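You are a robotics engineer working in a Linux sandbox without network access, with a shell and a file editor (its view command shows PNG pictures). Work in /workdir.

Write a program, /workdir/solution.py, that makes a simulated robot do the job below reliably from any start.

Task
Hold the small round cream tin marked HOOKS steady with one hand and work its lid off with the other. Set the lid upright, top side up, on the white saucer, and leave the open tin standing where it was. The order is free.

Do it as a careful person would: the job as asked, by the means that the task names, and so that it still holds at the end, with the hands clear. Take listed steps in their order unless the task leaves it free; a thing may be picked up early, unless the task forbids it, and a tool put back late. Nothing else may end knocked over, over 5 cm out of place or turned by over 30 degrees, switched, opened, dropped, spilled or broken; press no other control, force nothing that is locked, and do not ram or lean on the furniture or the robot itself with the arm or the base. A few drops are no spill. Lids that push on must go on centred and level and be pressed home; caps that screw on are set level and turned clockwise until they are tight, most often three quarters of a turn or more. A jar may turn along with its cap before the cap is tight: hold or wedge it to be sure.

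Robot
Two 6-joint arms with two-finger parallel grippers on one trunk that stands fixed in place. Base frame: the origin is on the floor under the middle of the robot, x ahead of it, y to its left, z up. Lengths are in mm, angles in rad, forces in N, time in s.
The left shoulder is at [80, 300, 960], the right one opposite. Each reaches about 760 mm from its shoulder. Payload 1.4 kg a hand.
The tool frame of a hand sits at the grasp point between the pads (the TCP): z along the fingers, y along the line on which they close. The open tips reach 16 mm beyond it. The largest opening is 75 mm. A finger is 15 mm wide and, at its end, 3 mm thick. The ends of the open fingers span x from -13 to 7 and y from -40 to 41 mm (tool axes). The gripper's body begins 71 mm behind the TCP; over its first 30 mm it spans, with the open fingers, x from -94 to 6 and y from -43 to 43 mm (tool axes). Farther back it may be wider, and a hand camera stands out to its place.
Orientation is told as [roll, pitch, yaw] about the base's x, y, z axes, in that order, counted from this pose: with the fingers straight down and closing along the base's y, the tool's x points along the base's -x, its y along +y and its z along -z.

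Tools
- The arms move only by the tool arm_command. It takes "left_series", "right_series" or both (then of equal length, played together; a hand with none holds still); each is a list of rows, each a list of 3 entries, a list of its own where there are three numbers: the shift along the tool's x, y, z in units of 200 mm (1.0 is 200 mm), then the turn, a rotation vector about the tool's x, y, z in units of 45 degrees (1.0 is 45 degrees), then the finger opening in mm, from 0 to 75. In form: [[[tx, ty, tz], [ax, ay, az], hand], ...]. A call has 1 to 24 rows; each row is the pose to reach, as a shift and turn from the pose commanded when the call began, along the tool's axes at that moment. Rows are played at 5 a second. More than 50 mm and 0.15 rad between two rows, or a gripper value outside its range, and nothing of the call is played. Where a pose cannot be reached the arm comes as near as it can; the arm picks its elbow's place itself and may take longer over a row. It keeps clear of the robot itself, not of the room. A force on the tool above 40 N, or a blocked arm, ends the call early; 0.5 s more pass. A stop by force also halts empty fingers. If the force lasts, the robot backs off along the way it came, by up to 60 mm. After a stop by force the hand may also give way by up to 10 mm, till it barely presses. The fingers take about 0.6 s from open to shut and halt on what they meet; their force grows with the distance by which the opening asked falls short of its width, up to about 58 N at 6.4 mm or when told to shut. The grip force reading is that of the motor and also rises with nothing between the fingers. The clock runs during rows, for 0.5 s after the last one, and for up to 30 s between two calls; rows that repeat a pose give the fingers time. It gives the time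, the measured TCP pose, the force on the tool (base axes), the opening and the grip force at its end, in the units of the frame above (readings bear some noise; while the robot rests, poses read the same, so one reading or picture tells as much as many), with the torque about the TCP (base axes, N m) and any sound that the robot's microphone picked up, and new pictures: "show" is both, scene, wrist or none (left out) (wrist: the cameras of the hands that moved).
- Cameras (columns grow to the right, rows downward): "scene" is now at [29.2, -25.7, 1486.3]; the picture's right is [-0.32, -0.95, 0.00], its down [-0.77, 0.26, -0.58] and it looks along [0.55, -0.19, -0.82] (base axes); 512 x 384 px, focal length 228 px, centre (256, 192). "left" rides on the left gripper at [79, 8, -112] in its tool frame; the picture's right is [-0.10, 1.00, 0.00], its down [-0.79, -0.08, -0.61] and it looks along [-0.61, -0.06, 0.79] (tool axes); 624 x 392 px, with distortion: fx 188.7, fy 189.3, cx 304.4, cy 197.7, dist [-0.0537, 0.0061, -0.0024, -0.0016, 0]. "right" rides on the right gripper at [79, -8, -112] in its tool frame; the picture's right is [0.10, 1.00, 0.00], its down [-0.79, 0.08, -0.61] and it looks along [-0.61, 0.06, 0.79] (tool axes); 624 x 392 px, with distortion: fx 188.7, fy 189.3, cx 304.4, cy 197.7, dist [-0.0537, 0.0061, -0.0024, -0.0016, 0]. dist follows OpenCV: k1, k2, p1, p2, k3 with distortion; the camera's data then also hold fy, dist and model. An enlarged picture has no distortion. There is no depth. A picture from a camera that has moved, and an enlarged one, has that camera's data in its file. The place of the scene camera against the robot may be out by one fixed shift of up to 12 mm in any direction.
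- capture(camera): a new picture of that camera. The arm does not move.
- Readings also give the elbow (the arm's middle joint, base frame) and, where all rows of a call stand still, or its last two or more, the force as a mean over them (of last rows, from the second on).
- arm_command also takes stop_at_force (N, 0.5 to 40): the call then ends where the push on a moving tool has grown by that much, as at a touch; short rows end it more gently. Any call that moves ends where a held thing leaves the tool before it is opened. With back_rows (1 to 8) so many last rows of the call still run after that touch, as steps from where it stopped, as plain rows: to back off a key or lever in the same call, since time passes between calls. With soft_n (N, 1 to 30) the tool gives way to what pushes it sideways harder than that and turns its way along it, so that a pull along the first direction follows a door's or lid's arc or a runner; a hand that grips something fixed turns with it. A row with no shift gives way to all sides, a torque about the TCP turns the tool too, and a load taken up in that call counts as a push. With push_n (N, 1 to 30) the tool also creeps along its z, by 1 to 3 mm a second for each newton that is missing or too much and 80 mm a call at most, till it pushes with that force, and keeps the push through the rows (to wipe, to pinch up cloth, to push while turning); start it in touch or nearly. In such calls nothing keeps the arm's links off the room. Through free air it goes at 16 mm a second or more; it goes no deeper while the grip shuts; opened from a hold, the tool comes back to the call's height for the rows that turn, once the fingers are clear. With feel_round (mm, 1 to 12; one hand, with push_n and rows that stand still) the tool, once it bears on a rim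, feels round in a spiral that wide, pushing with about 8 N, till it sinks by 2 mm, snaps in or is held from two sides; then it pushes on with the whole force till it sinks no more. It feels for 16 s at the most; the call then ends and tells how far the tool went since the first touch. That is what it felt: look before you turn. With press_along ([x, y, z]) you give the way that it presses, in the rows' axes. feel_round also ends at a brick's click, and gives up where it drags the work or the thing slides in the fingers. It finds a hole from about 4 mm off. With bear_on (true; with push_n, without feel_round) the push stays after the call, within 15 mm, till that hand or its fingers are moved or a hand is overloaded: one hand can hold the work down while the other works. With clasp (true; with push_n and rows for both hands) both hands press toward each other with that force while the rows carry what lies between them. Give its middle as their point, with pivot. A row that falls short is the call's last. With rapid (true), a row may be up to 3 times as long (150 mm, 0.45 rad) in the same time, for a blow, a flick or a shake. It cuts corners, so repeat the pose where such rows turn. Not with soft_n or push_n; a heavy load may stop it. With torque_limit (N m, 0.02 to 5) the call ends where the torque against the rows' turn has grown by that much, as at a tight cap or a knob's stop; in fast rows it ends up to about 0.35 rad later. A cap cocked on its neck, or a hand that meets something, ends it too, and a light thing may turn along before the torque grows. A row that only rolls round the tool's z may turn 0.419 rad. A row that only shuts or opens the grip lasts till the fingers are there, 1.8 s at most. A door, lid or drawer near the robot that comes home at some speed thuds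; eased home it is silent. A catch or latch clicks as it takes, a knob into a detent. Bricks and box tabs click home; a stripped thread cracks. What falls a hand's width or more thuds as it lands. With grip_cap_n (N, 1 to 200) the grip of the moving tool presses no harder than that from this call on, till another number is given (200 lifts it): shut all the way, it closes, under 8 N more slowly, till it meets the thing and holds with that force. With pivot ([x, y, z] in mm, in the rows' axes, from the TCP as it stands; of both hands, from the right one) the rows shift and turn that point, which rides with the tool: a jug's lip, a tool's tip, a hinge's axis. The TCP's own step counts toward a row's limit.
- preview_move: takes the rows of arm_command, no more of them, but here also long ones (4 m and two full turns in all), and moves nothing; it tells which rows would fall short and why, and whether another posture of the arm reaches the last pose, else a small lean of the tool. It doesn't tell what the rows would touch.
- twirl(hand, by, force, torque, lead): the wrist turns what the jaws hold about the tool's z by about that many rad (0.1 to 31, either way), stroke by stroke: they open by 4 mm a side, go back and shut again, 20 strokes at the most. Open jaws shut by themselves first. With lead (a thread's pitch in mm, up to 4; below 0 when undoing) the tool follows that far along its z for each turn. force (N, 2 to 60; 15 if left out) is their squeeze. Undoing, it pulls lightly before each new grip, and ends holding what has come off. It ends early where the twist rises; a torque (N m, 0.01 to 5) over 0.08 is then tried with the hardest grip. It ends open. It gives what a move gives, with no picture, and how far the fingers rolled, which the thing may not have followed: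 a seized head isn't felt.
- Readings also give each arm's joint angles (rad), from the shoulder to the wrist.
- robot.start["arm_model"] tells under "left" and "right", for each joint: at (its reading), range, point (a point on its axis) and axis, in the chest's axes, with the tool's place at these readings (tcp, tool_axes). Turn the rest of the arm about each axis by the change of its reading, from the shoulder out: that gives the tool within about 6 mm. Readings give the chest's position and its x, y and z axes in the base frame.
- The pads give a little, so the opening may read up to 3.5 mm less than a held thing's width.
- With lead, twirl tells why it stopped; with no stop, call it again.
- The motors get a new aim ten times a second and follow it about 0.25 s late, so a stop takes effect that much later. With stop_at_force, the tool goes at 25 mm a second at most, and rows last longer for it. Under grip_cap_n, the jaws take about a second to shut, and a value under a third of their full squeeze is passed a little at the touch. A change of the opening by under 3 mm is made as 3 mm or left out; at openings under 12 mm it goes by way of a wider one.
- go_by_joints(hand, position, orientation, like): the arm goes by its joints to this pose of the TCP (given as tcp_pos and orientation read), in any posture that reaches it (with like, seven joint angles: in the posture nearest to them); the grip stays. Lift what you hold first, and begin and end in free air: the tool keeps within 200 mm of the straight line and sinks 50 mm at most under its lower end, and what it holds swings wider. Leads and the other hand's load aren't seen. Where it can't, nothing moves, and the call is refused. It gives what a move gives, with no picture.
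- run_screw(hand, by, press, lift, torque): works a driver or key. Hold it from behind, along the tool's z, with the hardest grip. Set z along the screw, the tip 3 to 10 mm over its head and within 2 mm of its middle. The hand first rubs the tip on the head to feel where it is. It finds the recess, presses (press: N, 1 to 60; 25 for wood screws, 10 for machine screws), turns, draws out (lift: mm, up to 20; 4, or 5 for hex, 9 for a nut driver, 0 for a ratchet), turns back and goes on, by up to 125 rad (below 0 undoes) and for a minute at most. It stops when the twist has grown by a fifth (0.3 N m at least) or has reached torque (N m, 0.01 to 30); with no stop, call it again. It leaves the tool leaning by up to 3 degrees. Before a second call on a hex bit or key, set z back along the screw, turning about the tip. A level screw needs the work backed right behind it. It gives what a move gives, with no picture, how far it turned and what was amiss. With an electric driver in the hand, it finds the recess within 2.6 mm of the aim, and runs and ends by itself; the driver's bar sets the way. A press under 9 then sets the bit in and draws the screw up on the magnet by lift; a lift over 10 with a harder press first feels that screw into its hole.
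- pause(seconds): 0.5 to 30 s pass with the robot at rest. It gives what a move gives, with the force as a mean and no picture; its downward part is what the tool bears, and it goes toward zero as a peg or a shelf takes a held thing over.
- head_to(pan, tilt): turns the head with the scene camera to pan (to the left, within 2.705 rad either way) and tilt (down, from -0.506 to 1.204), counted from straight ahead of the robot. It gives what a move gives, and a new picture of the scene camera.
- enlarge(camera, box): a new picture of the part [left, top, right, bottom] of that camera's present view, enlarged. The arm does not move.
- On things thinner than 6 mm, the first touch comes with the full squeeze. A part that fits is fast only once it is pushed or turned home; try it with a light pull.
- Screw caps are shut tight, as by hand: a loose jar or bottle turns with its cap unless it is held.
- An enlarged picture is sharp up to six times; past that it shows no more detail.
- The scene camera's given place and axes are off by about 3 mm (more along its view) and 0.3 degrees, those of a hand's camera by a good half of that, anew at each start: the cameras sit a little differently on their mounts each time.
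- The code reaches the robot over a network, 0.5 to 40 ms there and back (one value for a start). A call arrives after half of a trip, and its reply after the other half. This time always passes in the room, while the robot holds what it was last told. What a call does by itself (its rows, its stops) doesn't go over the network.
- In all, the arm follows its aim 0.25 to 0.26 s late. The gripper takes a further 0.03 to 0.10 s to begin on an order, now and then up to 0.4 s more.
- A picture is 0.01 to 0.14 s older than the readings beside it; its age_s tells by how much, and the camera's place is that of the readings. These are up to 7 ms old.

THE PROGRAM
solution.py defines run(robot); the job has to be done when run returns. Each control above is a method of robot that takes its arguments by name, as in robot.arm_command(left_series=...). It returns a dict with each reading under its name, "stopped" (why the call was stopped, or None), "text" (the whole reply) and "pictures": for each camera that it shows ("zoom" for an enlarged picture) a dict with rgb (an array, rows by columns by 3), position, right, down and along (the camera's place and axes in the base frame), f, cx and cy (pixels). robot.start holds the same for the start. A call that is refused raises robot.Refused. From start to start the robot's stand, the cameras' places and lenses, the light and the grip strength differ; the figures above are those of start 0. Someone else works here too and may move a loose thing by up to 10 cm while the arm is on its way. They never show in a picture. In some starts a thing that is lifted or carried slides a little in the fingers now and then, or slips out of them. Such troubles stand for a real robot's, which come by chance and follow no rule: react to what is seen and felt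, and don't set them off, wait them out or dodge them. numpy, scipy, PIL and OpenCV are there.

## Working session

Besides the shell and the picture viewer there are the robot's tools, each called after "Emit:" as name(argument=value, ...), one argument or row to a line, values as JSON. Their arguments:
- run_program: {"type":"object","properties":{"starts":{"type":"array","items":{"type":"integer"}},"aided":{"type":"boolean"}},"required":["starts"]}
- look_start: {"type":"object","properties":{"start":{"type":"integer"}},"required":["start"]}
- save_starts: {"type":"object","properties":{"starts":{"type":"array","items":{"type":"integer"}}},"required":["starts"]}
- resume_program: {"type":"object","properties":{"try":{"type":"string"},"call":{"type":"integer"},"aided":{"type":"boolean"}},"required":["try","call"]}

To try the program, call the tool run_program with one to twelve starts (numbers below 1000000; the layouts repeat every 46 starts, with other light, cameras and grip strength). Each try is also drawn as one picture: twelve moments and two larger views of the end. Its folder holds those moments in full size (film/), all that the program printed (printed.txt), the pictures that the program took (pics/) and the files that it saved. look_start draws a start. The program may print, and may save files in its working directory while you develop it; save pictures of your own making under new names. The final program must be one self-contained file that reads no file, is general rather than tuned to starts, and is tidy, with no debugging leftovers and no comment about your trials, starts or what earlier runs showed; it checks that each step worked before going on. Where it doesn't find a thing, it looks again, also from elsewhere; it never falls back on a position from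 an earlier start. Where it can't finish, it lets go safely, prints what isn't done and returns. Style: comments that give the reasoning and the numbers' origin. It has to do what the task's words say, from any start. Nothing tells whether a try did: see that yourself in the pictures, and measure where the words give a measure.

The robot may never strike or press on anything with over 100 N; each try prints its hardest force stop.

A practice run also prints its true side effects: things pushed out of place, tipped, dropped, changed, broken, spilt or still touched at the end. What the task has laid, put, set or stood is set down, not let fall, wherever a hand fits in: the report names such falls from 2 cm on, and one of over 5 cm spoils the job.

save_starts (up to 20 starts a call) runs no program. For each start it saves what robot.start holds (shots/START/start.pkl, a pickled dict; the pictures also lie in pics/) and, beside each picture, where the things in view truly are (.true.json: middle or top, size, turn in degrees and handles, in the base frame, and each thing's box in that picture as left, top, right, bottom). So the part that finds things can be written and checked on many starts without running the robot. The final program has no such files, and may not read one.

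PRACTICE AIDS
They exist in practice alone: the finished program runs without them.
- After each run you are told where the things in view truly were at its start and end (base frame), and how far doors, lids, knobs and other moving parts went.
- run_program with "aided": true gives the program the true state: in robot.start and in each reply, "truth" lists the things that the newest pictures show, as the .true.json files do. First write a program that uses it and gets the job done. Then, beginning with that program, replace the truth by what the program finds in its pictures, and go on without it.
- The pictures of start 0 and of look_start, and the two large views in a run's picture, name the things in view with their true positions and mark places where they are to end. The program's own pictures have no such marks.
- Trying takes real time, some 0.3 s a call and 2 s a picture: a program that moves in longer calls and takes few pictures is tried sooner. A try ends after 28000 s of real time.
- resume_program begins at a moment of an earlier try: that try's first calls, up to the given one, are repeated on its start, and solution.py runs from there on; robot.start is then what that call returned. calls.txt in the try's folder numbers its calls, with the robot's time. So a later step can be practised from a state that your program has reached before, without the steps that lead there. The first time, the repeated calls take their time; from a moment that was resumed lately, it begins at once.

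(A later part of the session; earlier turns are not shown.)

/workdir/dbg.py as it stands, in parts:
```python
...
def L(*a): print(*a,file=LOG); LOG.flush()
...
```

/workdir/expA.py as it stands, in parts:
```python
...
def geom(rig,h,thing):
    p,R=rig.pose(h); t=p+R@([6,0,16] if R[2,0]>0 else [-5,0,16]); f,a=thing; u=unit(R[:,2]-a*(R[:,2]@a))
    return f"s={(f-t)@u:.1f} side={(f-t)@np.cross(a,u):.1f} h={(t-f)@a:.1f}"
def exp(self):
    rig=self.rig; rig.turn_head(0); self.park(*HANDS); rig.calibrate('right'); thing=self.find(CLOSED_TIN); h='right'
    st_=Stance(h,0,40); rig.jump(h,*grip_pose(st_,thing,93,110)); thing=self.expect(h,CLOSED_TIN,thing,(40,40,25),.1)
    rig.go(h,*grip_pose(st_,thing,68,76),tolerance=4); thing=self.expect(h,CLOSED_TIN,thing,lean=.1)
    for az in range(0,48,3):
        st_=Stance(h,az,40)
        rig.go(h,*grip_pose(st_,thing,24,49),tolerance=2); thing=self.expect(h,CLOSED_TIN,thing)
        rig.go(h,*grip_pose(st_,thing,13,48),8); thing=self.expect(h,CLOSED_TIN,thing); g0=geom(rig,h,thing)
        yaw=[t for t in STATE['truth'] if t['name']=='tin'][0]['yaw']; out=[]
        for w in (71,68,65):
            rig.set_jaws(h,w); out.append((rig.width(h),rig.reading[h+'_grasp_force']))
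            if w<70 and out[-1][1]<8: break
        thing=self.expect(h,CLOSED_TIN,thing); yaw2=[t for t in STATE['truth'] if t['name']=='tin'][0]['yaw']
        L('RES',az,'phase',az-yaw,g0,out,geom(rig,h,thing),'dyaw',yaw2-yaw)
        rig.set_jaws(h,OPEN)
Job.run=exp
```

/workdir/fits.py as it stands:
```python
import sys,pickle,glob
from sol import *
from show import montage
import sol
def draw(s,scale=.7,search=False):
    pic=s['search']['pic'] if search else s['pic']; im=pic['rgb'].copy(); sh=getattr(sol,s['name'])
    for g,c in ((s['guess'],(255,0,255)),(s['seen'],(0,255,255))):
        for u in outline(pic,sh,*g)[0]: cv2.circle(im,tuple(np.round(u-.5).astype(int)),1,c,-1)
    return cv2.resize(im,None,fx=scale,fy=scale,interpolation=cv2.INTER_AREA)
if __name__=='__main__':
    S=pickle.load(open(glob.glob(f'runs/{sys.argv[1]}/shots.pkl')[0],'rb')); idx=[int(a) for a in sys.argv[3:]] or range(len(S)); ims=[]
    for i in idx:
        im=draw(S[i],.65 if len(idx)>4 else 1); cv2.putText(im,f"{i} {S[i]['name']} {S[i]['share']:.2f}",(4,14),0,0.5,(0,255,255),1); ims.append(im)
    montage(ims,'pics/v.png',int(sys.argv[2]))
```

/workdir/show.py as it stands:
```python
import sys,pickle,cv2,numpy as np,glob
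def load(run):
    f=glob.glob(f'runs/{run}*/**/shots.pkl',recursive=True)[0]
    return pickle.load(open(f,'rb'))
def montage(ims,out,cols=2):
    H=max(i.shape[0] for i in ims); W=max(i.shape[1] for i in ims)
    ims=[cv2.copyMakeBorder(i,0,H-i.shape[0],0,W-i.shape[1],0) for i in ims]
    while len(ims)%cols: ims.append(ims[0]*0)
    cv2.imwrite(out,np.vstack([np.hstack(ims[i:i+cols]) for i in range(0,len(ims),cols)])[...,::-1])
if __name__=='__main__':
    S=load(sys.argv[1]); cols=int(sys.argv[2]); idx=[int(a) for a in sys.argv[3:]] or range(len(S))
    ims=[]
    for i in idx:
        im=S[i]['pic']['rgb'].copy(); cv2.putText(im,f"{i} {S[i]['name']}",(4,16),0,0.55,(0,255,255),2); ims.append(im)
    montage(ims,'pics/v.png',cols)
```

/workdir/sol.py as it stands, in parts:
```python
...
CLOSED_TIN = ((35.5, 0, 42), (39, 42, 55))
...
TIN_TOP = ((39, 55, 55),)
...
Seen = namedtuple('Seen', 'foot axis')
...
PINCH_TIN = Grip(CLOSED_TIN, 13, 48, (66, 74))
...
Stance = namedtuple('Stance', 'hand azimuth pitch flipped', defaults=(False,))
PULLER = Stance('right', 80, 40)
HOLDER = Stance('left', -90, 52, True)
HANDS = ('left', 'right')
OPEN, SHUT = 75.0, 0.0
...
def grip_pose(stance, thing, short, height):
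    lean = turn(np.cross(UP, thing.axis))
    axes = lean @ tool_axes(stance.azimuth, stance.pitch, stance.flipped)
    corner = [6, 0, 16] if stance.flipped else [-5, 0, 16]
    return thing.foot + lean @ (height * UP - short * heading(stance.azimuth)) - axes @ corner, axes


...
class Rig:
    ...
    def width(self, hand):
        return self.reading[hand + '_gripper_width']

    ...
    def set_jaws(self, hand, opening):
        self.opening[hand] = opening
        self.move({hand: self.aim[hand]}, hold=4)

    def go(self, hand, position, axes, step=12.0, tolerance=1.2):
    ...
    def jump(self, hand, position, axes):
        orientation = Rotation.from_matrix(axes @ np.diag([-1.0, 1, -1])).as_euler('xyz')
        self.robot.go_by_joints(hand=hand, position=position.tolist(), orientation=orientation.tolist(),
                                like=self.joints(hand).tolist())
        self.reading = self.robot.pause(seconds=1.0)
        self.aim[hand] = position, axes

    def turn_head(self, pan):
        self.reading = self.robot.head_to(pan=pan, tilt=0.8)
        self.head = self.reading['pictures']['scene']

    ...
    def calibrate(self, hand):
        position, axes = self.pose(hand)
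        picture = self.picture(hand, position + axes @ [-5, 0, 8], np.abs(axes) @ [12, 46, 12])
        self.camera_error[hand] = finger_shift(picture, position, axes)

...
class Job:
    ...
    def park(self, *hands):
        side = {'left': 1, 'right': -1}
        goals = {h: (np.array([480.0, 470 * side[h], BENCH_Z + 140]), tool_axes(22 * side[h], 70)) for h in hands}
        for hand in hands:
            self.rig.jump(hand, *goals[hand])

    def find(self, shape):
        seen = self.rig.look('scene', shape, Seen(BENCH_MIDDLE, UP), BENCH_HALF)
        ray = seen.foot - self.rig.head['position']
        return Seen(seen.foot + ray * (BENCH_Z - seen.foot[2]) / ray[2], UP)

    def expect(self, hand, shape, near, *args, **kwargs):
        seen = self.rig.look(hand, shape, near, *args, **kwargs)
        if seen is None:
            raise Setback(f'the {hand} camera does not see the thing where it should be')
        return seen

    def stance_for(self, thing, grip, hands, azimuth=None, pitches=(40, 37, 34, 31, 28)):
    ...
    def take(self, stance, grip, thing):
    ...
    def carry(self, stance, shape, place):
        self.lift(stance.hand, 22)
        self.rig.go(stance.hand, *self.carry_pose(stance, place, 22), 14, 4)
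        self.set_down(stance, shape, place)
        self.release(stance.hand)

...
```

```bash
cd /workdir && python3 - <<'E'
s=open('expA.py').read()
s=s[:s.index('def exp(self)')]+'''def exp(self):
    rig=self.rig; rig.turn_head(0); self.park(*HANDS); rig.calibrate('right'); rig.calibrate('left'); tin=self.find(CLOSED_TIN)
    stance=self.stance_for(tin,PINCH_TIN,('right',)); home=self.take(stance,PINCH_TIN,tin)
    self.carry(PULLER,CLOSED_TIN,Seen(np.r_[540,60,home.foot[2]],home.axis)); self.park('right'); thing=self.find(CLOSED_TIN); h='left'
    st_=HOLDER; rig.jump(h,*grip_pose(st_._replace(pitch=44),thing,87,90)); thing=self.expect(h,CLOSED_TIN,thing,(40,40,25),.1)
    rig.go(h,*grip_pose(st_,thing,62,45),tolerance=4); thing=self.expect(h,CLOSED_TIN,thing,lean=.1)
    rig.go(h,*grip_pose(st_,thing,25,17),tolerance=2); thing=self.expect(h,TIN_TOP,thing)
    for s,hg in ((1,14),(-3,13),(5,14)):
      for az in range(-92,-68,4):
        st_=Stance(h,az,52,True)
        try:
            rig.go(h,*grip_pose(st_,thing,s+6,hg),tolerance=3); thing=self.expect(h,TIN_TOP,thing)
            rig.go(h,*grip_pose(st_,thing,s,hg),8); thing=self.expect(h,TIN_TOP,thing); g0=geom(rig,h,thing)
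            yaw=[t for t in STATE['truth'] if t['name']=='tin'][0]['yaw']; out=[]
            for w in (68,65,62,59):
                rig.set_jaws(h,w); out.append((rig.width(h),rig.reading[h+'_grasp_force']))
                if w<63 and out[-1][1]<8: break
        except Setback: out.append('lost')
        thing=self.expect(h,TIN_TOP,thing,(20,20,8)); yaw2=[t for t in STATE['truth'] if t['name']=='tin'][0]['yaw']
        L('RES',az,'phase',(az-yaw)%22.5,g0,out,geom(rig,h,thing),'dyaw',yaw2-yaw)
        rig.set_jaws(h,OPEN)
Job.run=exp
'''
open('expB.py','w').write(s)
E
cat sol.py dbg.py expB.py > solution.py
```

```text
(no output)
```

Emit:
run_program(
  starts=[12],
  aided=true,
)

```text
start 12: the program ran to its end; ended at 213 s after 230 calls; force stops 0; side effects: none; picture: runs/020_start12/film.png
truly, at the start (base frame, mm): tin middle [670.0, 0.0, 886.0], turned -90.0 degrees; pink-rimmed saucer middle [630.0, -200.0, 868.0], turned -90.0 degrees; marker pen middle [780.0, -310.0, 869.0], turned -82.0 degrees; tin lid middle [670.0, 0.0, 908.0], turned -90.0 degrees; contents card middle [805.0, -170.0, 860.0], turned -90.0 degrees; wrapped bundle middle [830.0, 350.0, 888.0], turned -80.0 degrees; rabbit figurine middle [809.0, 471.0, 910.0], turned 160.0 degrees
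truly, at the end (base frame, mm): tin middle [545.0, 43.0, 886.0], turned -19.0 degrees; tin lid middle [545.0, 43.0, 908.0], turned -19.0 degrees; rubber stamp middle [790.0, -20.0, 898.0], turned -90.0 degrees; pink-rimmed saucer middle [630.0, -200.0, 868.0], turned -90.0 degrees; small parcel middle [832.0, 160.0, 905.0], turned -90.0 degrees; ink pad middle [875.0, -30.0, 866.0], turned -90.0 degrees; contents card middle [805.0, -170.0, 860.0], turned -90.0 degrees; marker pen middle [780.0, -310.0, 869.0], turned -82.0 degrees; hardware pouch middle [850.0, -468.0, 865.0]; wrapped bundle middle [830.0, 350.0, 888.0], turned -80.0 degrees; parcel scale tare key middle [960.0, 90.0, 895.0], slid to -0.0 (shut 0.0, open 3.0); packing tape roll middle [890.0, -320.0, 884.0], turned -90.0 degrees
truly, parts that move: parcel scale tare key slides from 0 (shut) to 3 (open) mm: -0 at the start, -0 to -0 on the way, -0 at the end; label dial turns from 0 (shut) to 180 (open) degrees: 0 at the start, 0 to 0 on the way, 0 at the end
```

```bash
cd /workdir && grep -h RES runs/020_start12/log.txt
```

```text
RES -92 phase 12.5 s=-0.1 side=-0.0 h=13.1 [(68.1, 0.1), (67.0, 11.3), (66.6, 32.0), (66.2, 53.4)] s=0.6 side=-0.8 h=14.2 dyaw 2.0
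RES -88 phase 14.5 s=3.2 side=-1.4 h=15.2 [(68.1, 0.9), (67.0, 16.2), (67.0, 31.9), (66.6, 54.3)] s=3.2 side=-0.8 h=15.2 dyaw -1.0
RES -84 phase 19.5 s=0.1 side=1.6 h=16.1 [(69.2, 7.2), (68.8, 25.4), (67.0, 34.7), (66.6, 54.7)] s=2.8 side=-1.1 h=16.3 dyaw 5.0
RES -80 phase 18.5 s=1.1 side=0.3 h=16.7 [(69.2, 6.0), (68.5, 24.1), (66.6, 35.7), (66.6, 54.3)] s=3.3 side=-1.1 h=16.1 dyaw 3.0
RES -76 phase 0.0 s=1.1 side=0.3 h=16.7 [(69.2, 6.0), (68.5, 24.1), (66.6, 35.7), (66.6, 54.3), 'lost'] s=3.6 side=-0.1 h=16.1 dyaw 3.0
RES -72 phase 4.0 s=1.1 side=0.3 h=16.7 [(69.2, 6.0), (68.5, 24.1), (66.6, 35.7), (66.6, 54.3), 'lost', 'lost'] s=5.8 side=-0.5 h=12.1 dyaw 3.0
RES -92 phase 3.5 s=-0.3 side=-1.7 h=13.5 [(68.1, 0.0), (65.9, 4.6), (65.5, 25.4), (65.1, 44.5)] s=-0.5 side=-0.7 h=13.5 dyaw 0.0
RES -88 phase 7.5 s=-1.5 side=-0.4 h=13.3 [(68.1, 0.3), (67.0, 10.6), (66.6, 31.3), (66.2, 54.3)] s=-1.9 side=-0.8 h=15.1 dyaw 0.0
RES -84 phase 11.5 s=-2.7 side=0.4 h=13.0 [(68.8, 5.2), 'lost'] s=3.1 side=-0.7 h=12.5 dyaw 10.0
RES -80 phase 15.5 s=-2.7 side=0.4 h=13.0 [(68.8, 5.2), 'lost', 'lost'] s=5.7 side=-1.9 h=9.0 dyaw 10.0
RES -76 phase 19.5 s=-2.7 side=0.4 h=13.0 [(68.8, 5.2), 'lost', 'lost', 'lost'] s=5.9 side=-1.5 h=9.2 dyaw 10.0
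RES -72 phase 1.0 s=-2.7 side=0.4 h=13.0 [(68.8, 5.2), 'lost', 'lost', 'lost', 'lost'] s=5.8 side=-1.5 h=9.0 dyaw 10.0
RES -92 phase 16.0 s=6.4 side=2.0 h=11.6 [(68.1, 0.0), (65.5, 2.9), (64.8, 18.8), (64.8, 34.0)] s=6.1 side=1.0 h=11.6 dyaw 0.0
RES -88 phase 20.0 s=6.3 side=0.0 h=14.8 [(67.7, 0.2), (65.1, 2.5), (64.4, 18.8), (64.4, 32.4)] s=6.4 side=0.4 h=17.1 dyaw -1.0
RES -84 phase 2.5 s=6.4 side=-1.5 h=15.9 [(68.1, 0.1), (65.5, 3.0), (64.8, 18.4), (64.8, 34.5)] s=6.2 side=-0.6 h=17.6 dyaw 0.0
RES -80 phase 6.5 s=6.4 side=-1.5 h=15.9 [(68.1, 0.1), (65.5, 3.0), (64.8, 18.4), (64.8, 34.5), 'lost'] s=10.3 side=1.4 h=13.9 dyaw 0.0
RES -76 phase 10.5 s=6.4 side=-1.5 h=15.9 [(68.1, 0.1), (65.5, 3.0), (64.8, 18.4), (64.8, 34.5), 'lost', 'lost'] s=10.4 side=1.1 h=14.8 dyaw 0.0
RES -72 phase 14.5 s=6.4 side=-1.5 h=15.9 [(68.1, 0.1), (65.5, 3.0), (64.8, 18.4), (64.8, 34.5), 'lost', 'lost', 'lost'] s=10.3 side=0.4 h=15.2 dyaw 0.0
```

```bash
cd /workdir && sed -n '/^LAY_LID/,/Traceback/p' runs/016_start11/log.txt | cut -c1-170; python3 - <<'E'
from fits import *
S=pickle.load(open('runs/016_start11/shots.pkl','rb')); S6=pickle.load(open('runs/016_start6/shots.pkl','rb'))
montage([draw(S[-1],1,True),draw(S[-1],1),draw(S6[-2],1,True),draw(S6[-1],1,True)],'pics/v.png',2)
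print([(s['name'],round(s['share'],2)) for s in S6[-10:]])
E
```

```text
LAY_LID 86 72.4 []
  go 88 76.5 n=2 err=[-1.8 -0.5 -1. ] [-0.1  0.2 -0. ] r p=[ 611.4 -254.9  914.5] p-aim=[-3.   3.1  0.8] rot=[0.2 0.  0.8] F=[-8.6  0.5 -0.7] w=68.8 g=42.4
  look 90 right #21 SAUCER [ 759.9 -375.1  853.8] ax[ 1.9 -0. ] q=0.75  | tin[547.  18. 886.]y-34t1 in lid[ 641. -251.  910.]y-108t4 saucer[ 630. -250.  868.]y-90t0
   !! 91 80.1 None ['right hand out of reach, approached as far as the arm can: row 13 (row 13: the arm is stretched; short by 4.0 mm and 0.0 rad)']
   xx move a move ended early (out of reach)
   xx go a move ended early (out of reach)
   xx lay_lid a move ended early (out of reach)
Traceback (most recent call last):
[('LID', np.float64(0.66)), ('OPEN_TIN', np.float64(0.96)), ('OPEN_TIN', np.float64(0.89)), ('OPEN_TIN', np.float64(0.94)), ('OPEN_TIN', np.float64(0.94)), ('OPEN_TIN', np.float64(0.8)), ('OPEN_TIN', np.float64(0.74)), ('OPEN_TIN', np.float64(0.52)), ('OPEN_TIN', np.float64(0.95)), ('LID', np.float64(0.8))]
```

View /workdir/pics/v.png

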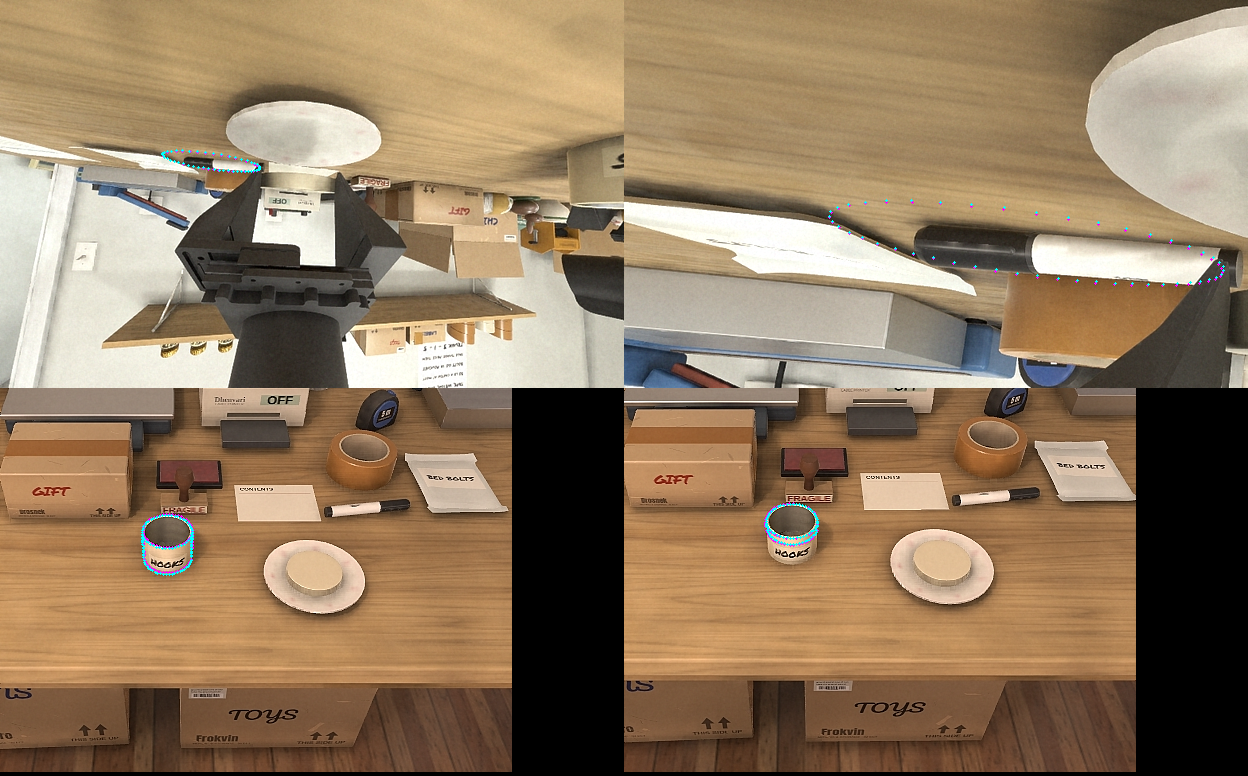

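```bash
cd /workdir && ls && wc -l sol.py dbg.py && cat sol.py
```

```text
closes.py
dbg.py
exp.py
expA.py
expB.py
fits.py
fk2.py
fk3.py
fr.py
geo.py
geo2.py
kin.py
lib.py
lib2.py
mont.py
pics
runs
shots
show.py
sol.py
solution.py
start0
t1.py
t2.py
t3.py
t4.py
t5.py
tab.py
vis.py
  537 sol.py
   61 dbg.py
  598 total
from collections import namedtuple

import cv2
import numpy as np
from scipy.optimize import least_squares, minimize
from scipy.spatial.transform import Rotation

UP = np.array([0.0, 0.0, 1.0])
BENCH_Z = 860.0
BENCH_MIDDLE = np.array([640.0, -100.0, BENCH_Z])
BENCH_HALF = (160, 340, 20)
WORK_SPOT = np.array([545.0, 20.0, BENCH_Z])

CLOSED_TIN = ((35.5, 0, 42), (39, 42, 55))
OPEN_TIN = ((35.5, 0, 51),)
LID = ((39, 0, 13),)
TIN_TOP = ((39, 55, 55),)
SAUCER = ((69.5, 14.5, 14.5),)
LID_SEAT = 42
SAUCER_WELL = 10

Seen = namedtuple('Seen', 'foot axis')
Grip = namedtuple('Grip', 'shape short height widths')
PINCH_TIN = Grip(CLOSED_TIN, 13, 48, (66, 74))
PINCH_LID = Grip(LID, 13, 11, (66, 74))
CARRY_BODY = Grip(OPEN_TIN, 5, 41, (62, 72))
HOLD_BODY = Grip(CLOSED_TIN, 7, 17, (61, 70))
Stance = namedtuple('Stance', 'hand azimuth pitch flipped', defaults=(False,))
PULLER = Stance('right', 80, 40)
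HOLDER = Stance('left', -90, 52, True)
HANDS = ('left', 'right')
OPEN, SHUT = 75.0, 0.0

FINGER_OUTLINE = np.array([[6, 43.6, 0], [6, 40.7, 16], [6, 37.8, 16], [-5, 37.8, 16], [-19.3, 37.8, 0]])
FRICTION = np.array([3, 8, 7, 6, 3.5, 2]) * 1e-3


class Setback(Exception):
    """A step did not work; the job goes on from a fresh look."""


# ---------------------------------------------------------------- geometry

def unit(v):
    return v / np.linalg.norm(v, axis=-1, keepdims=True)


def turn(vector):
    return Rotation.from_rotvec(vector).as_matrix()


def turn_vector(matrix):
    return Rotation.from_matrix(matrix).as_rotvec()


def heading(azimuth):
    return np.array([np.cos(np.radians(azimuth)), np.sin(np.radians(azimuth)), 0.0])


def tool_axes(azimuth, pitch, flipped=False):
    z = heading(azimuth) * np.cos(np.radians(pitch)) - UP * np.sin(np.radians(pitch))
    y = heading(azimuth + (-90 if flipped else 90))
    return np.column_stack([np.cross(y, z), y, z])


def grip_pose(stance, thing, short, height):
    lean = turn(np.cross(UP, thing.axis))
    axes = lean @ tool_axes(stance.azimuth, stance.pitch, stance.flipped)
    corner = [6, 0, 16] if stance.flipped else [-5, 0, 16]
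    return thing.foot + lean @ (height * UP - short * heading(stance.azimuth)) - axes @ corner, axes


# ------------------------------------------------------------------ vision

def project(picture, points):
    d = points - picture['position']
    across = np.stack([d @ picture['right'], d @ picture['down']], -1)
    return picture['f'] * across / (d @ picture['along'])[..., None] + [picture['cx'], picture['cy']]


def pixel_size(picture, point):
    return (point - picture['position']) @ picture['along'] / picture['f']


def sample(image, uv):
    grid = (uv - 0.5).astype(np.float32).reshape(-1, uv.shape[-2], 2)
    values = cv2.remap(image, grid[..., 0], grid[..., 1], cv2.INTER_LINEAR, borderMode=cv2.BORDER_REPLICATE)
    return values.reshape(uv.shape[:-1] + image.shape[2:])


def normals(picture, points, tangents):
    uv = project(picture, points)
    return uv, unit(project(picture, points + 0.1 * tangents) - uv)[..., ::-1] * [-1, 1]


def outline(picture, shape, foot, axis, n=24):
    foot = foot[..., None, :]
    to_eye = picture['position'] - foot
    eye_height = to_eye @ axis
    toward = to_eye - eye_height[..., None] * axis
    distance = np.linalg.norm(toward, axis=-1)
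    toward = toward / distance[..., None]
    aside = np.cross(axis, toward)
    points, tangents = [], []

    def add(radius, z, angle, upright=False):
        c, s = np.cos(angle)[..., None], np.sin(angle)[..., None]
        points.append(foot + radius * (c * toward + s * aside) + np.asarray(z)[..., None] * axis)
        tangents.append(np.broadcast_to(axis, points[-1].shape) if upright else c * aside - s * toward)

    for (radius, low, high), above in zip(shape, shape[1:] + (None,)):
        if high == low:
            continue
        limit = np.arccos(np.minimum(radius / distance, 0.99))
        add(radius, low, limit * np.linspace(-0.9, 0.9, n))
        if above:
            high = high - np.maximum(eye_height - high, 0) / distance * np.sqrt(above[0] ** 2 - radius ** 2)
        count = max(3, n * (shape[0][2] - low) // 70)
        for side in (-1, 1):
            add(radius, low + (high - low) * np.arange(1, count + 1) / (count + 1), side * limit + np.zeros(count), True)
    add(shape[-1][0], shape[-1][2], (np.arange(2 * n) + 0.5) * np.pi / n)
    return normals(picture, np.concatenate(points, -2), np.concatenate(tangents, -2))


def colours(picture, blur):
    log = np.log(cv2.GaussianBlur(picture['rgb'].astype(np.float32), (0, 0), blur) + 12)
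    return np.dstack([log.mean(2), 4 * (log[..., 0] - log[..., 1]), 2 * (log[..., 1] - log[..., 2])])


def edge_maps(picture, blur):
    image = colours(picture, blur)
    gx, gy = (cv2.Sobel(image, -1, dx, 1 - dx) * blur / 8 for dx in (1, 0))
    strength = np.stack([np.linalg.norm(gx * np.cos(a) + gy * np.sin(a), axis=2) for a in np.arange(12) * np.pi / 12])
    strength = np.maximum(strength - 1.5 * np.roll(strength, 6, 0), 0)
    return np.pad(strength / (strength + 0.03), ((0, 0), (1, 1), (1, 1)))


def search(picture, shape, near, half):
    pixel = pixel_size(picture, near.foot)
    grain = max(1.2 * pixel, 1.0)
    maps = edge_maps(picture, grain / pixel)
    ray = near.foot - picture['position']
    across = unit(np.cross(ray, picture['down']))
    frame = np.array([across, np.cross(unit(ray), across), unit(ray)])
    steps = 1.5 * grain, 1.5 * grain, 0.035 * np.linalg.norm(ray)
    ranges = [np.arange(-(e // s), e // s + 1) * s for e, s in zip(np.abs(frame) @ half, steps)]
    offsets = np.stack(np.meshgrid(*ranges), -1).reshape(-1, 3) @ frame
    feet = near.foot + offsets[(np.abs(offsets) <= half).all(1)]
    scores = []
    for part in np.array_split(feet, len(feet) // 4000 + 1):
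        uv, normal = outline(picture, shape, part, near.axis, 12)
        direction = np.round(np.arctan2(normal[..., 1], normal[..., 0]) * 12 / np.pi).astype(int) % 12
        pixels = np.clip(uv + 1, 0, np.array(maps.shape[:0:-1]) - 1).astype(int)
        scores.append(maps[direction, pixels[..., 1], pixels[..., 0]].mean(1))
    return feet[np.concatenate(scores).argmax()]


def refine(picture, shape, guess, lean):
    pixel = pixel_size(picture, guess.foot)
    blur = max(0.8, 0.3 / pixel)
    image = colours(picture, blur)
    first = unit(np.cross(guess.axis, heading(0)))
    tilts = np.array([first, np.cross(guess.axis, first)])
    middle = shape[-1][2] / 2

    def pose(x):
        axis = unit(guess.axis + x[3:] @ tilts)
        return Seen(guess.foot + x[:3] + middle * (guess.axis - axis), axis)

    x = np.zeros(5)
    for width in (4, 3, 2, 1.3, 1):
        window = max(width / pixel, 2.0)
        shifts, step = np.linspace(-1.5 * window, 1.5 * window, 41, retstep=True)
        uv, normal = outline(picture, shape, *pose(x))
        lines = uv[:, None] + shifts[:, None] * normal[:, None]
        beside = max(0.5, 0.5 / pixel) * normal[:, None, ::-1] * [1, -1]
        profile = np.mean([sample(image, lines + k * beside) for k in range(-2, 3)], 0)
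        slope = np.linalg.norm(np.gradient(profile, axis=1), axis=2) / step
        peak = (slope[:, 1:-1] >= slope[:, 2:]) & (slope[:, 1:-1] >= slope[:, :-2])
        merit = np.sqrt(slope[:, 1:-1]) * peak * np.exp(-0.85 * (shifts[1:-1] / window) ** 2)
        best = merit.argmax(1) + 1
        before, top, after = (slope[np.arange(len(uv)), best + k] for k in (-1, 0, 1))
        found = shifts[best] + step * (before - after) / 2 / np.minimum(before - 2 * top + after, -1e-9)
        edges = uv + found[:, None] * normal
        inside = ((uv > 2) & (uv < np.array(image.shape[1::-1]) - 2)).all(1)
        finger = profile[..., 0].min(1) < np.median(profile[:, 20, 0]) - 0.75
        weight = top * blur / (top * blur + 0.012) * (merit.max(1) > 0) * inside * ~finger
        scatter = max(0.25 * width, 0.4 * pixel)

        def misses(x):
            return ((outline(picture, shape, *pose(x))[0] - edges) * normal).sum(1) * pixel

        def cost(x):
            miss = misses(x) / scatter
            return np.r_[weight * np.sign(miss) * np.sqrt(np.log1p(miss ** 2)), x[3:] / lean]

        x = least_squares(cost, x, x_scale=[1, 1, 1, 0.02, 0.02], max_nfev=15).x
    return pose(x), np.mean((np.abs(misses(x)) < max(0.5, 0.8 * pixel)) & (weight > 0.4))


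def finger_shift(picture, position, axes):
    red = np.log(cv2.GaussianBlur(picture['rgb'][..., 0].astype(np.float32), (0, 0), 1.5) + 12)
    sides = np.diff(FINGER_OUTLINE, axis=0)
    points = np.concatenate([FINGER_OUTLINE[:-1] + t * sides for t in np.linspace(0.1, 0.9, 8)])
    tangents = np.tile(sides, (8, 1))
    points = position + np.r_[points, points * [1, -1, 1]] @ axes.T
    normal = normals(picture, points, np.r_[tangents, tangents * [-1, 1, -1]] @ axes.T)[1]

    def contrast(shift):
        uv = project(picture, points + (shift @ axes.T)[..., None, :])
        return (sample(red, uv + 2 * normal) - sample(red, uv - 2 * normal)).mean(-1)

    grid = np.stack(np.meshgrid(*[np.arange(-8, 8.1, 0.8)] * 3), -1).reshape(-1, 3)
    start = grid[contrast(grid).argmax()]
    simplex = start + np.r_[np.zeros((1, 3)), 0.5 * np.eye(3)]
    best = minimize(lambda s: -contrast(s), start, method='Nelder-Mead', options={'initial_simplex': simplex, 'xatol': 0.02})
    return best.x if -best.fun > 0.3 else np.zeros(3)


# ------------------------------------------------------------------- robot

class Rig:
    def __init__(self, robot):
        self.robot = robot
        self.reading = robot.start
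        self.aim = {hand: self.pose(hand) for hand in HANDS}
        self.opening = {hand: OPEN for hand in HANDS}
        self.mount = {}
        for hand in HANDS:
            position, axes = self.pose(hand)
            camera = dict(robot.start['pictures'][hand])
            camera['position'] = camera['position'] - position
            camera.update({key: axes.T @ camera[key] for key in ('position', 'right', 'down', 'along')})
            self.mount[hand] = camera
        self.camera_error = {hand: np.zeros(3) for hand in HANDS}
        self.head = robot.start['pictures']['scene']

    def pose(self, hand):
        axes = Rotation.from_euler('xyz', self.reading[hand + '_orientation']).as_matrix() @ np.diag([-1.0, 1, -1])
        return np.array(self.reading[hand + '_tcp_pos']), axes

    def width(self, hand):
        return self.reading[hand + '_gripper_width']

    def joints(self, hand):
        return np.array(self.reading[hand + '_joint angles'])

    def kinematics(self, hand, joints):
        model = self.robot.start['arm_model'][hand]
        axes, origin = np.eye(3), np.array(self.reading['chest position'])
        hinges, points = [], []
        for hinge, point, at, angle in zip(model['axis'], model['point'], model['at'], joints):
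            if any(hinge):
                hinges.append(axes @ hinge)
                points.append(axes @ point + origin)
                axes = axes @ turn(np.array(hinge) * (angle - at))
                origin = points[-1] - axes @ point
        tcp = axes @ model['tcp'] + origin
        jacobian = np.vstack([np.cross(hinges, tcp - np.array(points)).T, np.array(hinges).T])
        return tcp, axes @ np.array(model['tool_axes']).T, jacobian

    def reaches(self, hand, position, axes):
        model = self.robot.start['arm_model'][hand]
        limits = np.array(model['range'])
        free = limits[:, 1] > limits[:, 0]
        joints = np.array(model['at'])

        def miss(angles):
            joints[free] = angles
            tcp, tool, _ = self.kinematics(hand, joints)
            return np.r_[tcp - position, 300 * turn_vector(tool @ axes.T)]

        return least_squares(miss, joints[free], bounds=limits[free].T + [[0.03], [-0.03]]).cost < 0.5

    def move(self, goals, step=30.0, hold=0):
        legs = {}
        for hand, (position, axes) in goals.items():
            start, start_axes = self.aim[hand]
            legs[hand] = start, start_axes, position - start, turn_vector(axes @ start_axes.T)
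        count = max(max(np.linalg.norm(leg[2]) / step, np.linalg.norm(leg[3]) / min(0.1, step / 200)) for leg in legs.values())
        shares = np.r_[np.linspace(0, 1, int(count) + 2)[1:], np.ones(hold)]
        for first in range(0, len(shares), 24):
            series = {}
            for hand, (start, start_axes, shift, swing) in legs.items():
                base, base_axes = self.aim[hand]
                poses = [(start + t * shift, turn(t * swing) @ start_axes) for t in shares[first:first + 24]]
                series[hand + '_series'] = [[(base_axes.T @ (p - base) / 200).tolist(),
                                             (turn_vector(base_axes.T @ r) / (np.pi / 4)).tolist(),
                                             self.opening[hand]] for p, r in poses]
                self.aim[hand] = poses[-1]
            self.reading = self.robot.arm_command(**series)
            if self.reading['stopped'] or 'out of reach' in self.reading['text']:
                self.aim.update({hand: self.pose(hand) for hand in goals})
                raise Setback(f"a move ended early ({self.reading['stopped'] or 'out of reach'})")

    def set_jaws(self, hand, opening):
        self.opening[hand] = opening
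        self.move({hand: self.aim[hand]}, hold=4)

    def go(self, hand, position, axes, step=12.0, tolerance=1.2):
        self.move({hand: (position, axes)}, step)
        for _ in range(10):
            now, now_axes = self.pose(hand)
            error = np.r_[position - now, turn_vector(axes @ now_axes.T)]
            if np.linalg.norm(error * [1, 1, 0.5, 50, 50, 50]) < tolerance:
                break
            aim, aim_axes = self.aim[hand]
            jacobian = self.kinematics(hand, self.joints(hand))[2]
            missing = np.linalg.solve(jacobian, error)
            lead = np.linalg.solve(jacobian, np.r_[aim - now, turn_vector(aim_axes @ now_axes.T)])
            matters = np.abs(missing) * np.maximum(np.linalg.norm(jacobian[:3], axis=0), 100) > 0.4 * tolerance
            lead = np.where(matters, np.sign(missing) * np.maximum(FRICTION, np.sign(missing) * lead), lead)
            change = jacobian @ (missing + lead)
            self.move({hand: (now + change[:3], turn(change[3:]) @ now_axes)})

    def strain(self, rises, rest):
        goals = {}
        for hand, rise in rises.items():
            (now, now_axes), (aim, aim_axes) = self.pose(hand), self.aim[hand]
            drift = (rest[hand][0] - now) * [1, 1, 0]
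            goals[hand] = aim + 0.8 * drift + rise * UP, turn(0.8 * turn_vector(rest[hand][1] @ now_axes.T)) @ aim_axes
        self.move(goals, 8)

    def jump(self, hand, position, axes):
        orientation = Rotation.from_matrix(axes @ np.diag([-1.0, 1, -1])).as_euler('xyz')
        self.robot.go_by_joints(hand=hand, position=position.tolist(), orientation=orientation.tolist(),
                                like=self.joints(hand).tolist())
        self.reading = self.robot.pause(seconds=1.0)
        self.aim[hand] = position, axes

    def turn_head(self, pan):
        self.reading = self.robot.head_to(pan=pan, tilt=0.8)
        self.head = self.reading['pictures']['scene']

    def picture(self, camera, middle, half):
        view = self.head
        if camera in HANDS:
            position, axes = self.pose(camera)
            view = dict(self.mount[camera])
            view.update({key: axes @ view[key] for key in ('position', 'right', 'down', 'along')})
            view['position'] = view['position'] + position
        corners = middle + np.stack(np.meshgrid(*[(-1, 1)] * 3), -1).reshape(-1, 3) * half
        corners += np.maximum(20 - (corners - view['position']) @ view['along'], 0)[:, None] * view['along']
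        size = np.array(view['rgb'].shape[1::-1])
        uv = np.clip(project(view, corners), 0, size)
        span = size * max((np.ptp(uv, axis=0) / size).max(), 1 / 6)
        corner = np.clip((uv.min(0) + uv.max(0) - span) / 2, 0, size - span)
        box = np.r_[corner, corner + span].astype(int).tolist()
        picture = self.robot.enlarge(camera=camera, box=box)['pictures']['zoom']
        if camera in HANDS:
            picture['position'] = picture['position'] - axes @ self.camera_error[camera]
        return picture

    def calibrate(self, hand):
        position, axes = self.pose(hand)
        picture = self.picture(hand, position + axes @ [-5, 0, 8], np.abs(axes) @ [12, 46, 12])
        self.camera_error[hand] = finger_shift(picture, position, axes)

    def look(self, camera, shape, near, half=(12, 12, 12), lean=0.003):
        radius, height = shape[-1][0], shape[-1][2]
        extent = np.array([radius, radius, height / 2])
        picture = self.picture(camera, near.foot + UP * height / 2, 0.8 * (extent + half))
        guess = Seen(search(picture, shape, near, half), near.axis)
        if pixel_size(picture, guess.foot) > 0.8:
            picture = self.picture(camera, guess.foot + UP * height / 2, extent + 5)
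        seen, share = refine(picture, shape, guess, lean)
        return seen if share > 0.45 else None


# --------------------------------------------------------------------- job

class Job:
    def __init__(self, robot):
        self.rig = Rig(robot)
        self.held = {}
        self.level = {hand: UP for hand in HANDS}
        self.home = None
        self.home_stance = None
        self.tin_stance = None

    def park(self, *hands):
        side = {'left': 1, 'right': -1}
        goals = {h: (np.array([480.0, 470 * side[h], BENCH_Z + 140]), tool_axes(22 * side[h], 70)) for h in hands}
        for hand in hands:
            self.rig.jump(hand, *goals[hand])

    def find(self, shape):
        seen = self.rig.look('scene', shape, Seen(BENCH_MIDDLE, UP), BENCH_HALF)
        ray = seen.foot - self.rig.head['position']
        return Seen(seen.foot + ray * (BENCH_Z - seen.foot[2]) / ray[2], UP)

    def expect(self, hand, shape, near, *args, **kwargs):
        seen = self.rig.look(hand, shape, near, *args, **kwargs)
        if seen is None:
            raise Setback(f'the {hand} camera does not see the thing where it should be')
        return seen

    def stance_for(self, thing, grip, hands, azimuth=None, pitches=(40, 37, 34, 31, 28)):
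        for pitch in pitches:
            for hand in hands:
                shoulder = self.rig.robot.start['arm_model'][hand]['point'][0]
                outward = np.degrees(np.arctan2(thing.foot[1] - shoulder[1], thing.foot[0] - shoulder[0]))
                stance = Stance(hand, outward if azimuth is None else azimuth, pitch)
                if self.rig.reaches(hand, *grip_pose(stance, thing, grip.short - 10, grip.height + 35)):
                    return stance
        raise Setback('no hand reaches there')

    def take(self, stance, grip, thing):
        rig, hand = self.rig, stance.hand
        rig.jump(hand, *grip_pose(stance._replace(pitch=min(stance.pitch, 44)), thing, grip.short + 80, max(grip.height + 62, 90)))
        thing = self.expect(hand, grip.shape, thing, (40, 40, 25), 0.1)
        rig.go(hand, *grip_pose(stance, thing, grip.short + 55, grip.height + 28), tolerance=4)
        thing = self.expect(hand, grip.shape, thing, lean=0.1)
        shape = TIN_TOP if stance.flipped else grip.shape
        rig.go(hand, *grip_pose(stance, thing, grip.short + 20, grip.height + 2), tolerance=2)
        thing = self.expect(hand, shape, thing)
        for _ in range(3):
            rig.go(hand, *grip_pose(stance, thing, grip.short, grip.height), 8)
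            thing = self.expect(hand, shape, thing)
            miss = grip_pose(stance, thing, grip.short, grip.height)[0] - rig.pose(hand)[0]
            if np.linalg.norm(miss * [1, 1, 0.5]) < 2.2:
                break
        rig.set_jaws(hand, SHUT)
        if not grip.widths[0] < rig.width(hand) < grip.widths[1]:
            raise Setback(f'the {hand} jaws shut to {rig.width(hand)} mm')
        self.note_hold(hand, self.expect(hand, shape, thing))
        return thing

    def note_hold(self, hand, thing):
        position, axes = self.rig.pose(hand)
        self.held[hand] = Seen(axes.T @ (thing.foot - position), axes.T @ thing.axis)

    def in_hand(self, hand):
        position, axes = self.rig.pose(hand)
        return Seen(position + axes @ self.held[hand].foot, axes @ self.held[hand].axis)

    def carry_pose(self, stance, place, above=0):
        held = self.held[stance.hand]
        axes = grip_pose(stance, place, 0, 0)[1]
        axes = turn(np.cross(axes @ held.axis, place.axis)) @ axes
        return place.foot + above * UP - axes @ held.foot, axes

    def check_hold(self, hand, shape):
        if self.rig.width(hand) < 55:
            raise Setback(f'the {hand} hand has lost its hold')
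        self.note_hold(hand, self.expect(hand, shape, self.in_hand(hand), lean=0.02))

    def lift(self, hand, by):
        position, axes = self.rig.pose(hand)
        self.rig.go(hand, position + by * UP, axes, 6, 4)

    def set_down(self, stance, shape, place):
        rig, hand = self.rig, stance.hand
        self.check_hold(hand, shape)
        rig.go(hand, *self.carry_pose(stance, place, 10), 6, 2)
        goal, stalled = self.carry_pose(stance, place), 0
        for _ in range(14):
            before = rig.pose(hand)[0][2]
            rig.strain({hand: -4}, {hand: goal})
            now = rig.pose(hand)[0][2]
            stalled = stalled + 1 if before - now < 1.2 else 0
            if stalled >= (3 if now < goal[0][2] + 6 else 6):
                return
        raise Setback('found nothing to set the load on')

    def release(self, hand):
        rig = self.rig
        position, axes = rig.pose(hand)
        rig.move({hand: (position, axes)}, 6)
        rig.set_jaws(hand, OPEN)
        self.held.pop(hand, None)
        back = -unit(axes[:, 2] * [1, 1, 0])
        rig.move({hand: (position + 30 * back + 20 * UP, axes)}, 8)
        flatter = turn(max(0, -axes[2, 2] - 0.68) * 1.5 * np.cross(UP, back))
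        rig.move({hand: (position + 80 * back + 65 * UP, flatter @ axes)}, 20)

    def pull_lid(self):
        rig = self.rig
        rest = {hand: rig.pose(hand) for hand in HANDS}
        for _ in range(24):
            rig.strain({'left': -7, 'right': 7}, rest)
            parted = (rig.pose('right')[0] - rest['right'][0] - rig.pose('left')[0] + rest['left'][0])[2]
            if parted > 12:
                break
        else:
            raise Setback('the lid does not give')
        rig.move({'left': rest['left'], 'right': (rest['right'][0] + max(parted, 25) * UP, rest['right'][1])}, 10)

    def lay_lid(self, hand, saucer, bench):
        rig = self.rig
        place = Seen(np.r_[saucer.foot[:2], bench.foot[2]], bench.axis)
        stance = self.stance_for(place, PINCH_LID, (hand,))
        rig.go(hand, *self.carry_pose(stance, place, 42), 20, 4)
        place = self.expect(hand, SAUCER, place, (125, 125, 12))
        stance = self.stance_for(place, PINCH_LID, (hand,))
        rig.go(hand, *self.carry_pose(stance, place, 40), 12, 4)
        place = self.expect(hand, SAUCER, place, lean=0.03)
        self.set_down(stance, LID, Seen(place.foot + SAUCER_WELL * UP, place.axis))
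        self.release(hand)

    def carry(self, stance, shape, place):
        self.lift(stance.hand, 22)
        self.rig.go(stance.hand, *self.carry_pose(stance, place, 22), 14, 4)
        self.set_down(stance, shape, place)
        self.release(stance.hand)

    def run(self):
        rig = self.rig
        rig.turn_head(0)
        self.park(*HANDS)
        for hand in HANDS:
            rig.calibrate(hand)
        tin, saucer = self.find(CLOSED_TIN), self.find(SAUCER)
        stance = self.stance_for(tin, PINCH_TIN, ('right',))
        home = self.take(stance, PINCH_TIN, tin)
        self.carry(PULLER, CLOSED_TIN, Seen(np.r_[WORK_SPOT[:2], home.foot[2]], home.axis))
        self.park('right')
        tin, saucer = self.find(CLOSED_TIN), self.find(SAUCER)
        self.take(HOLDER, HOLD_BODY, tin)
        work = self.take(PULLER, PINCH_TIN, tin)
        self.pull_lid()
        foot, axis = self.held['right']
        self.held['right'] = Seen(foot + LID_SEAT * axis, axis)
        self.check_hold('right', LID)
        rig.move({'right': (rig.aim['right'][0] - 85 * heading(PULLER.azimuth), rig.aim['right'][1])}, 14)
        self.lay_lid('right', saucer, work)
        self.release('left')
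        self.park(*HANDS)
        body = self.find(OPEN_TIN)
        self.take(PULLER._replace(pitch=stance.pitch), CARRY_BODY, body)
        self.carry(stance, OPEN_TIN, home)
        self.park('right')
        self.find(OPEN_TIN), self.find(LID)


def run(robot):
    Job(robot).run()
```

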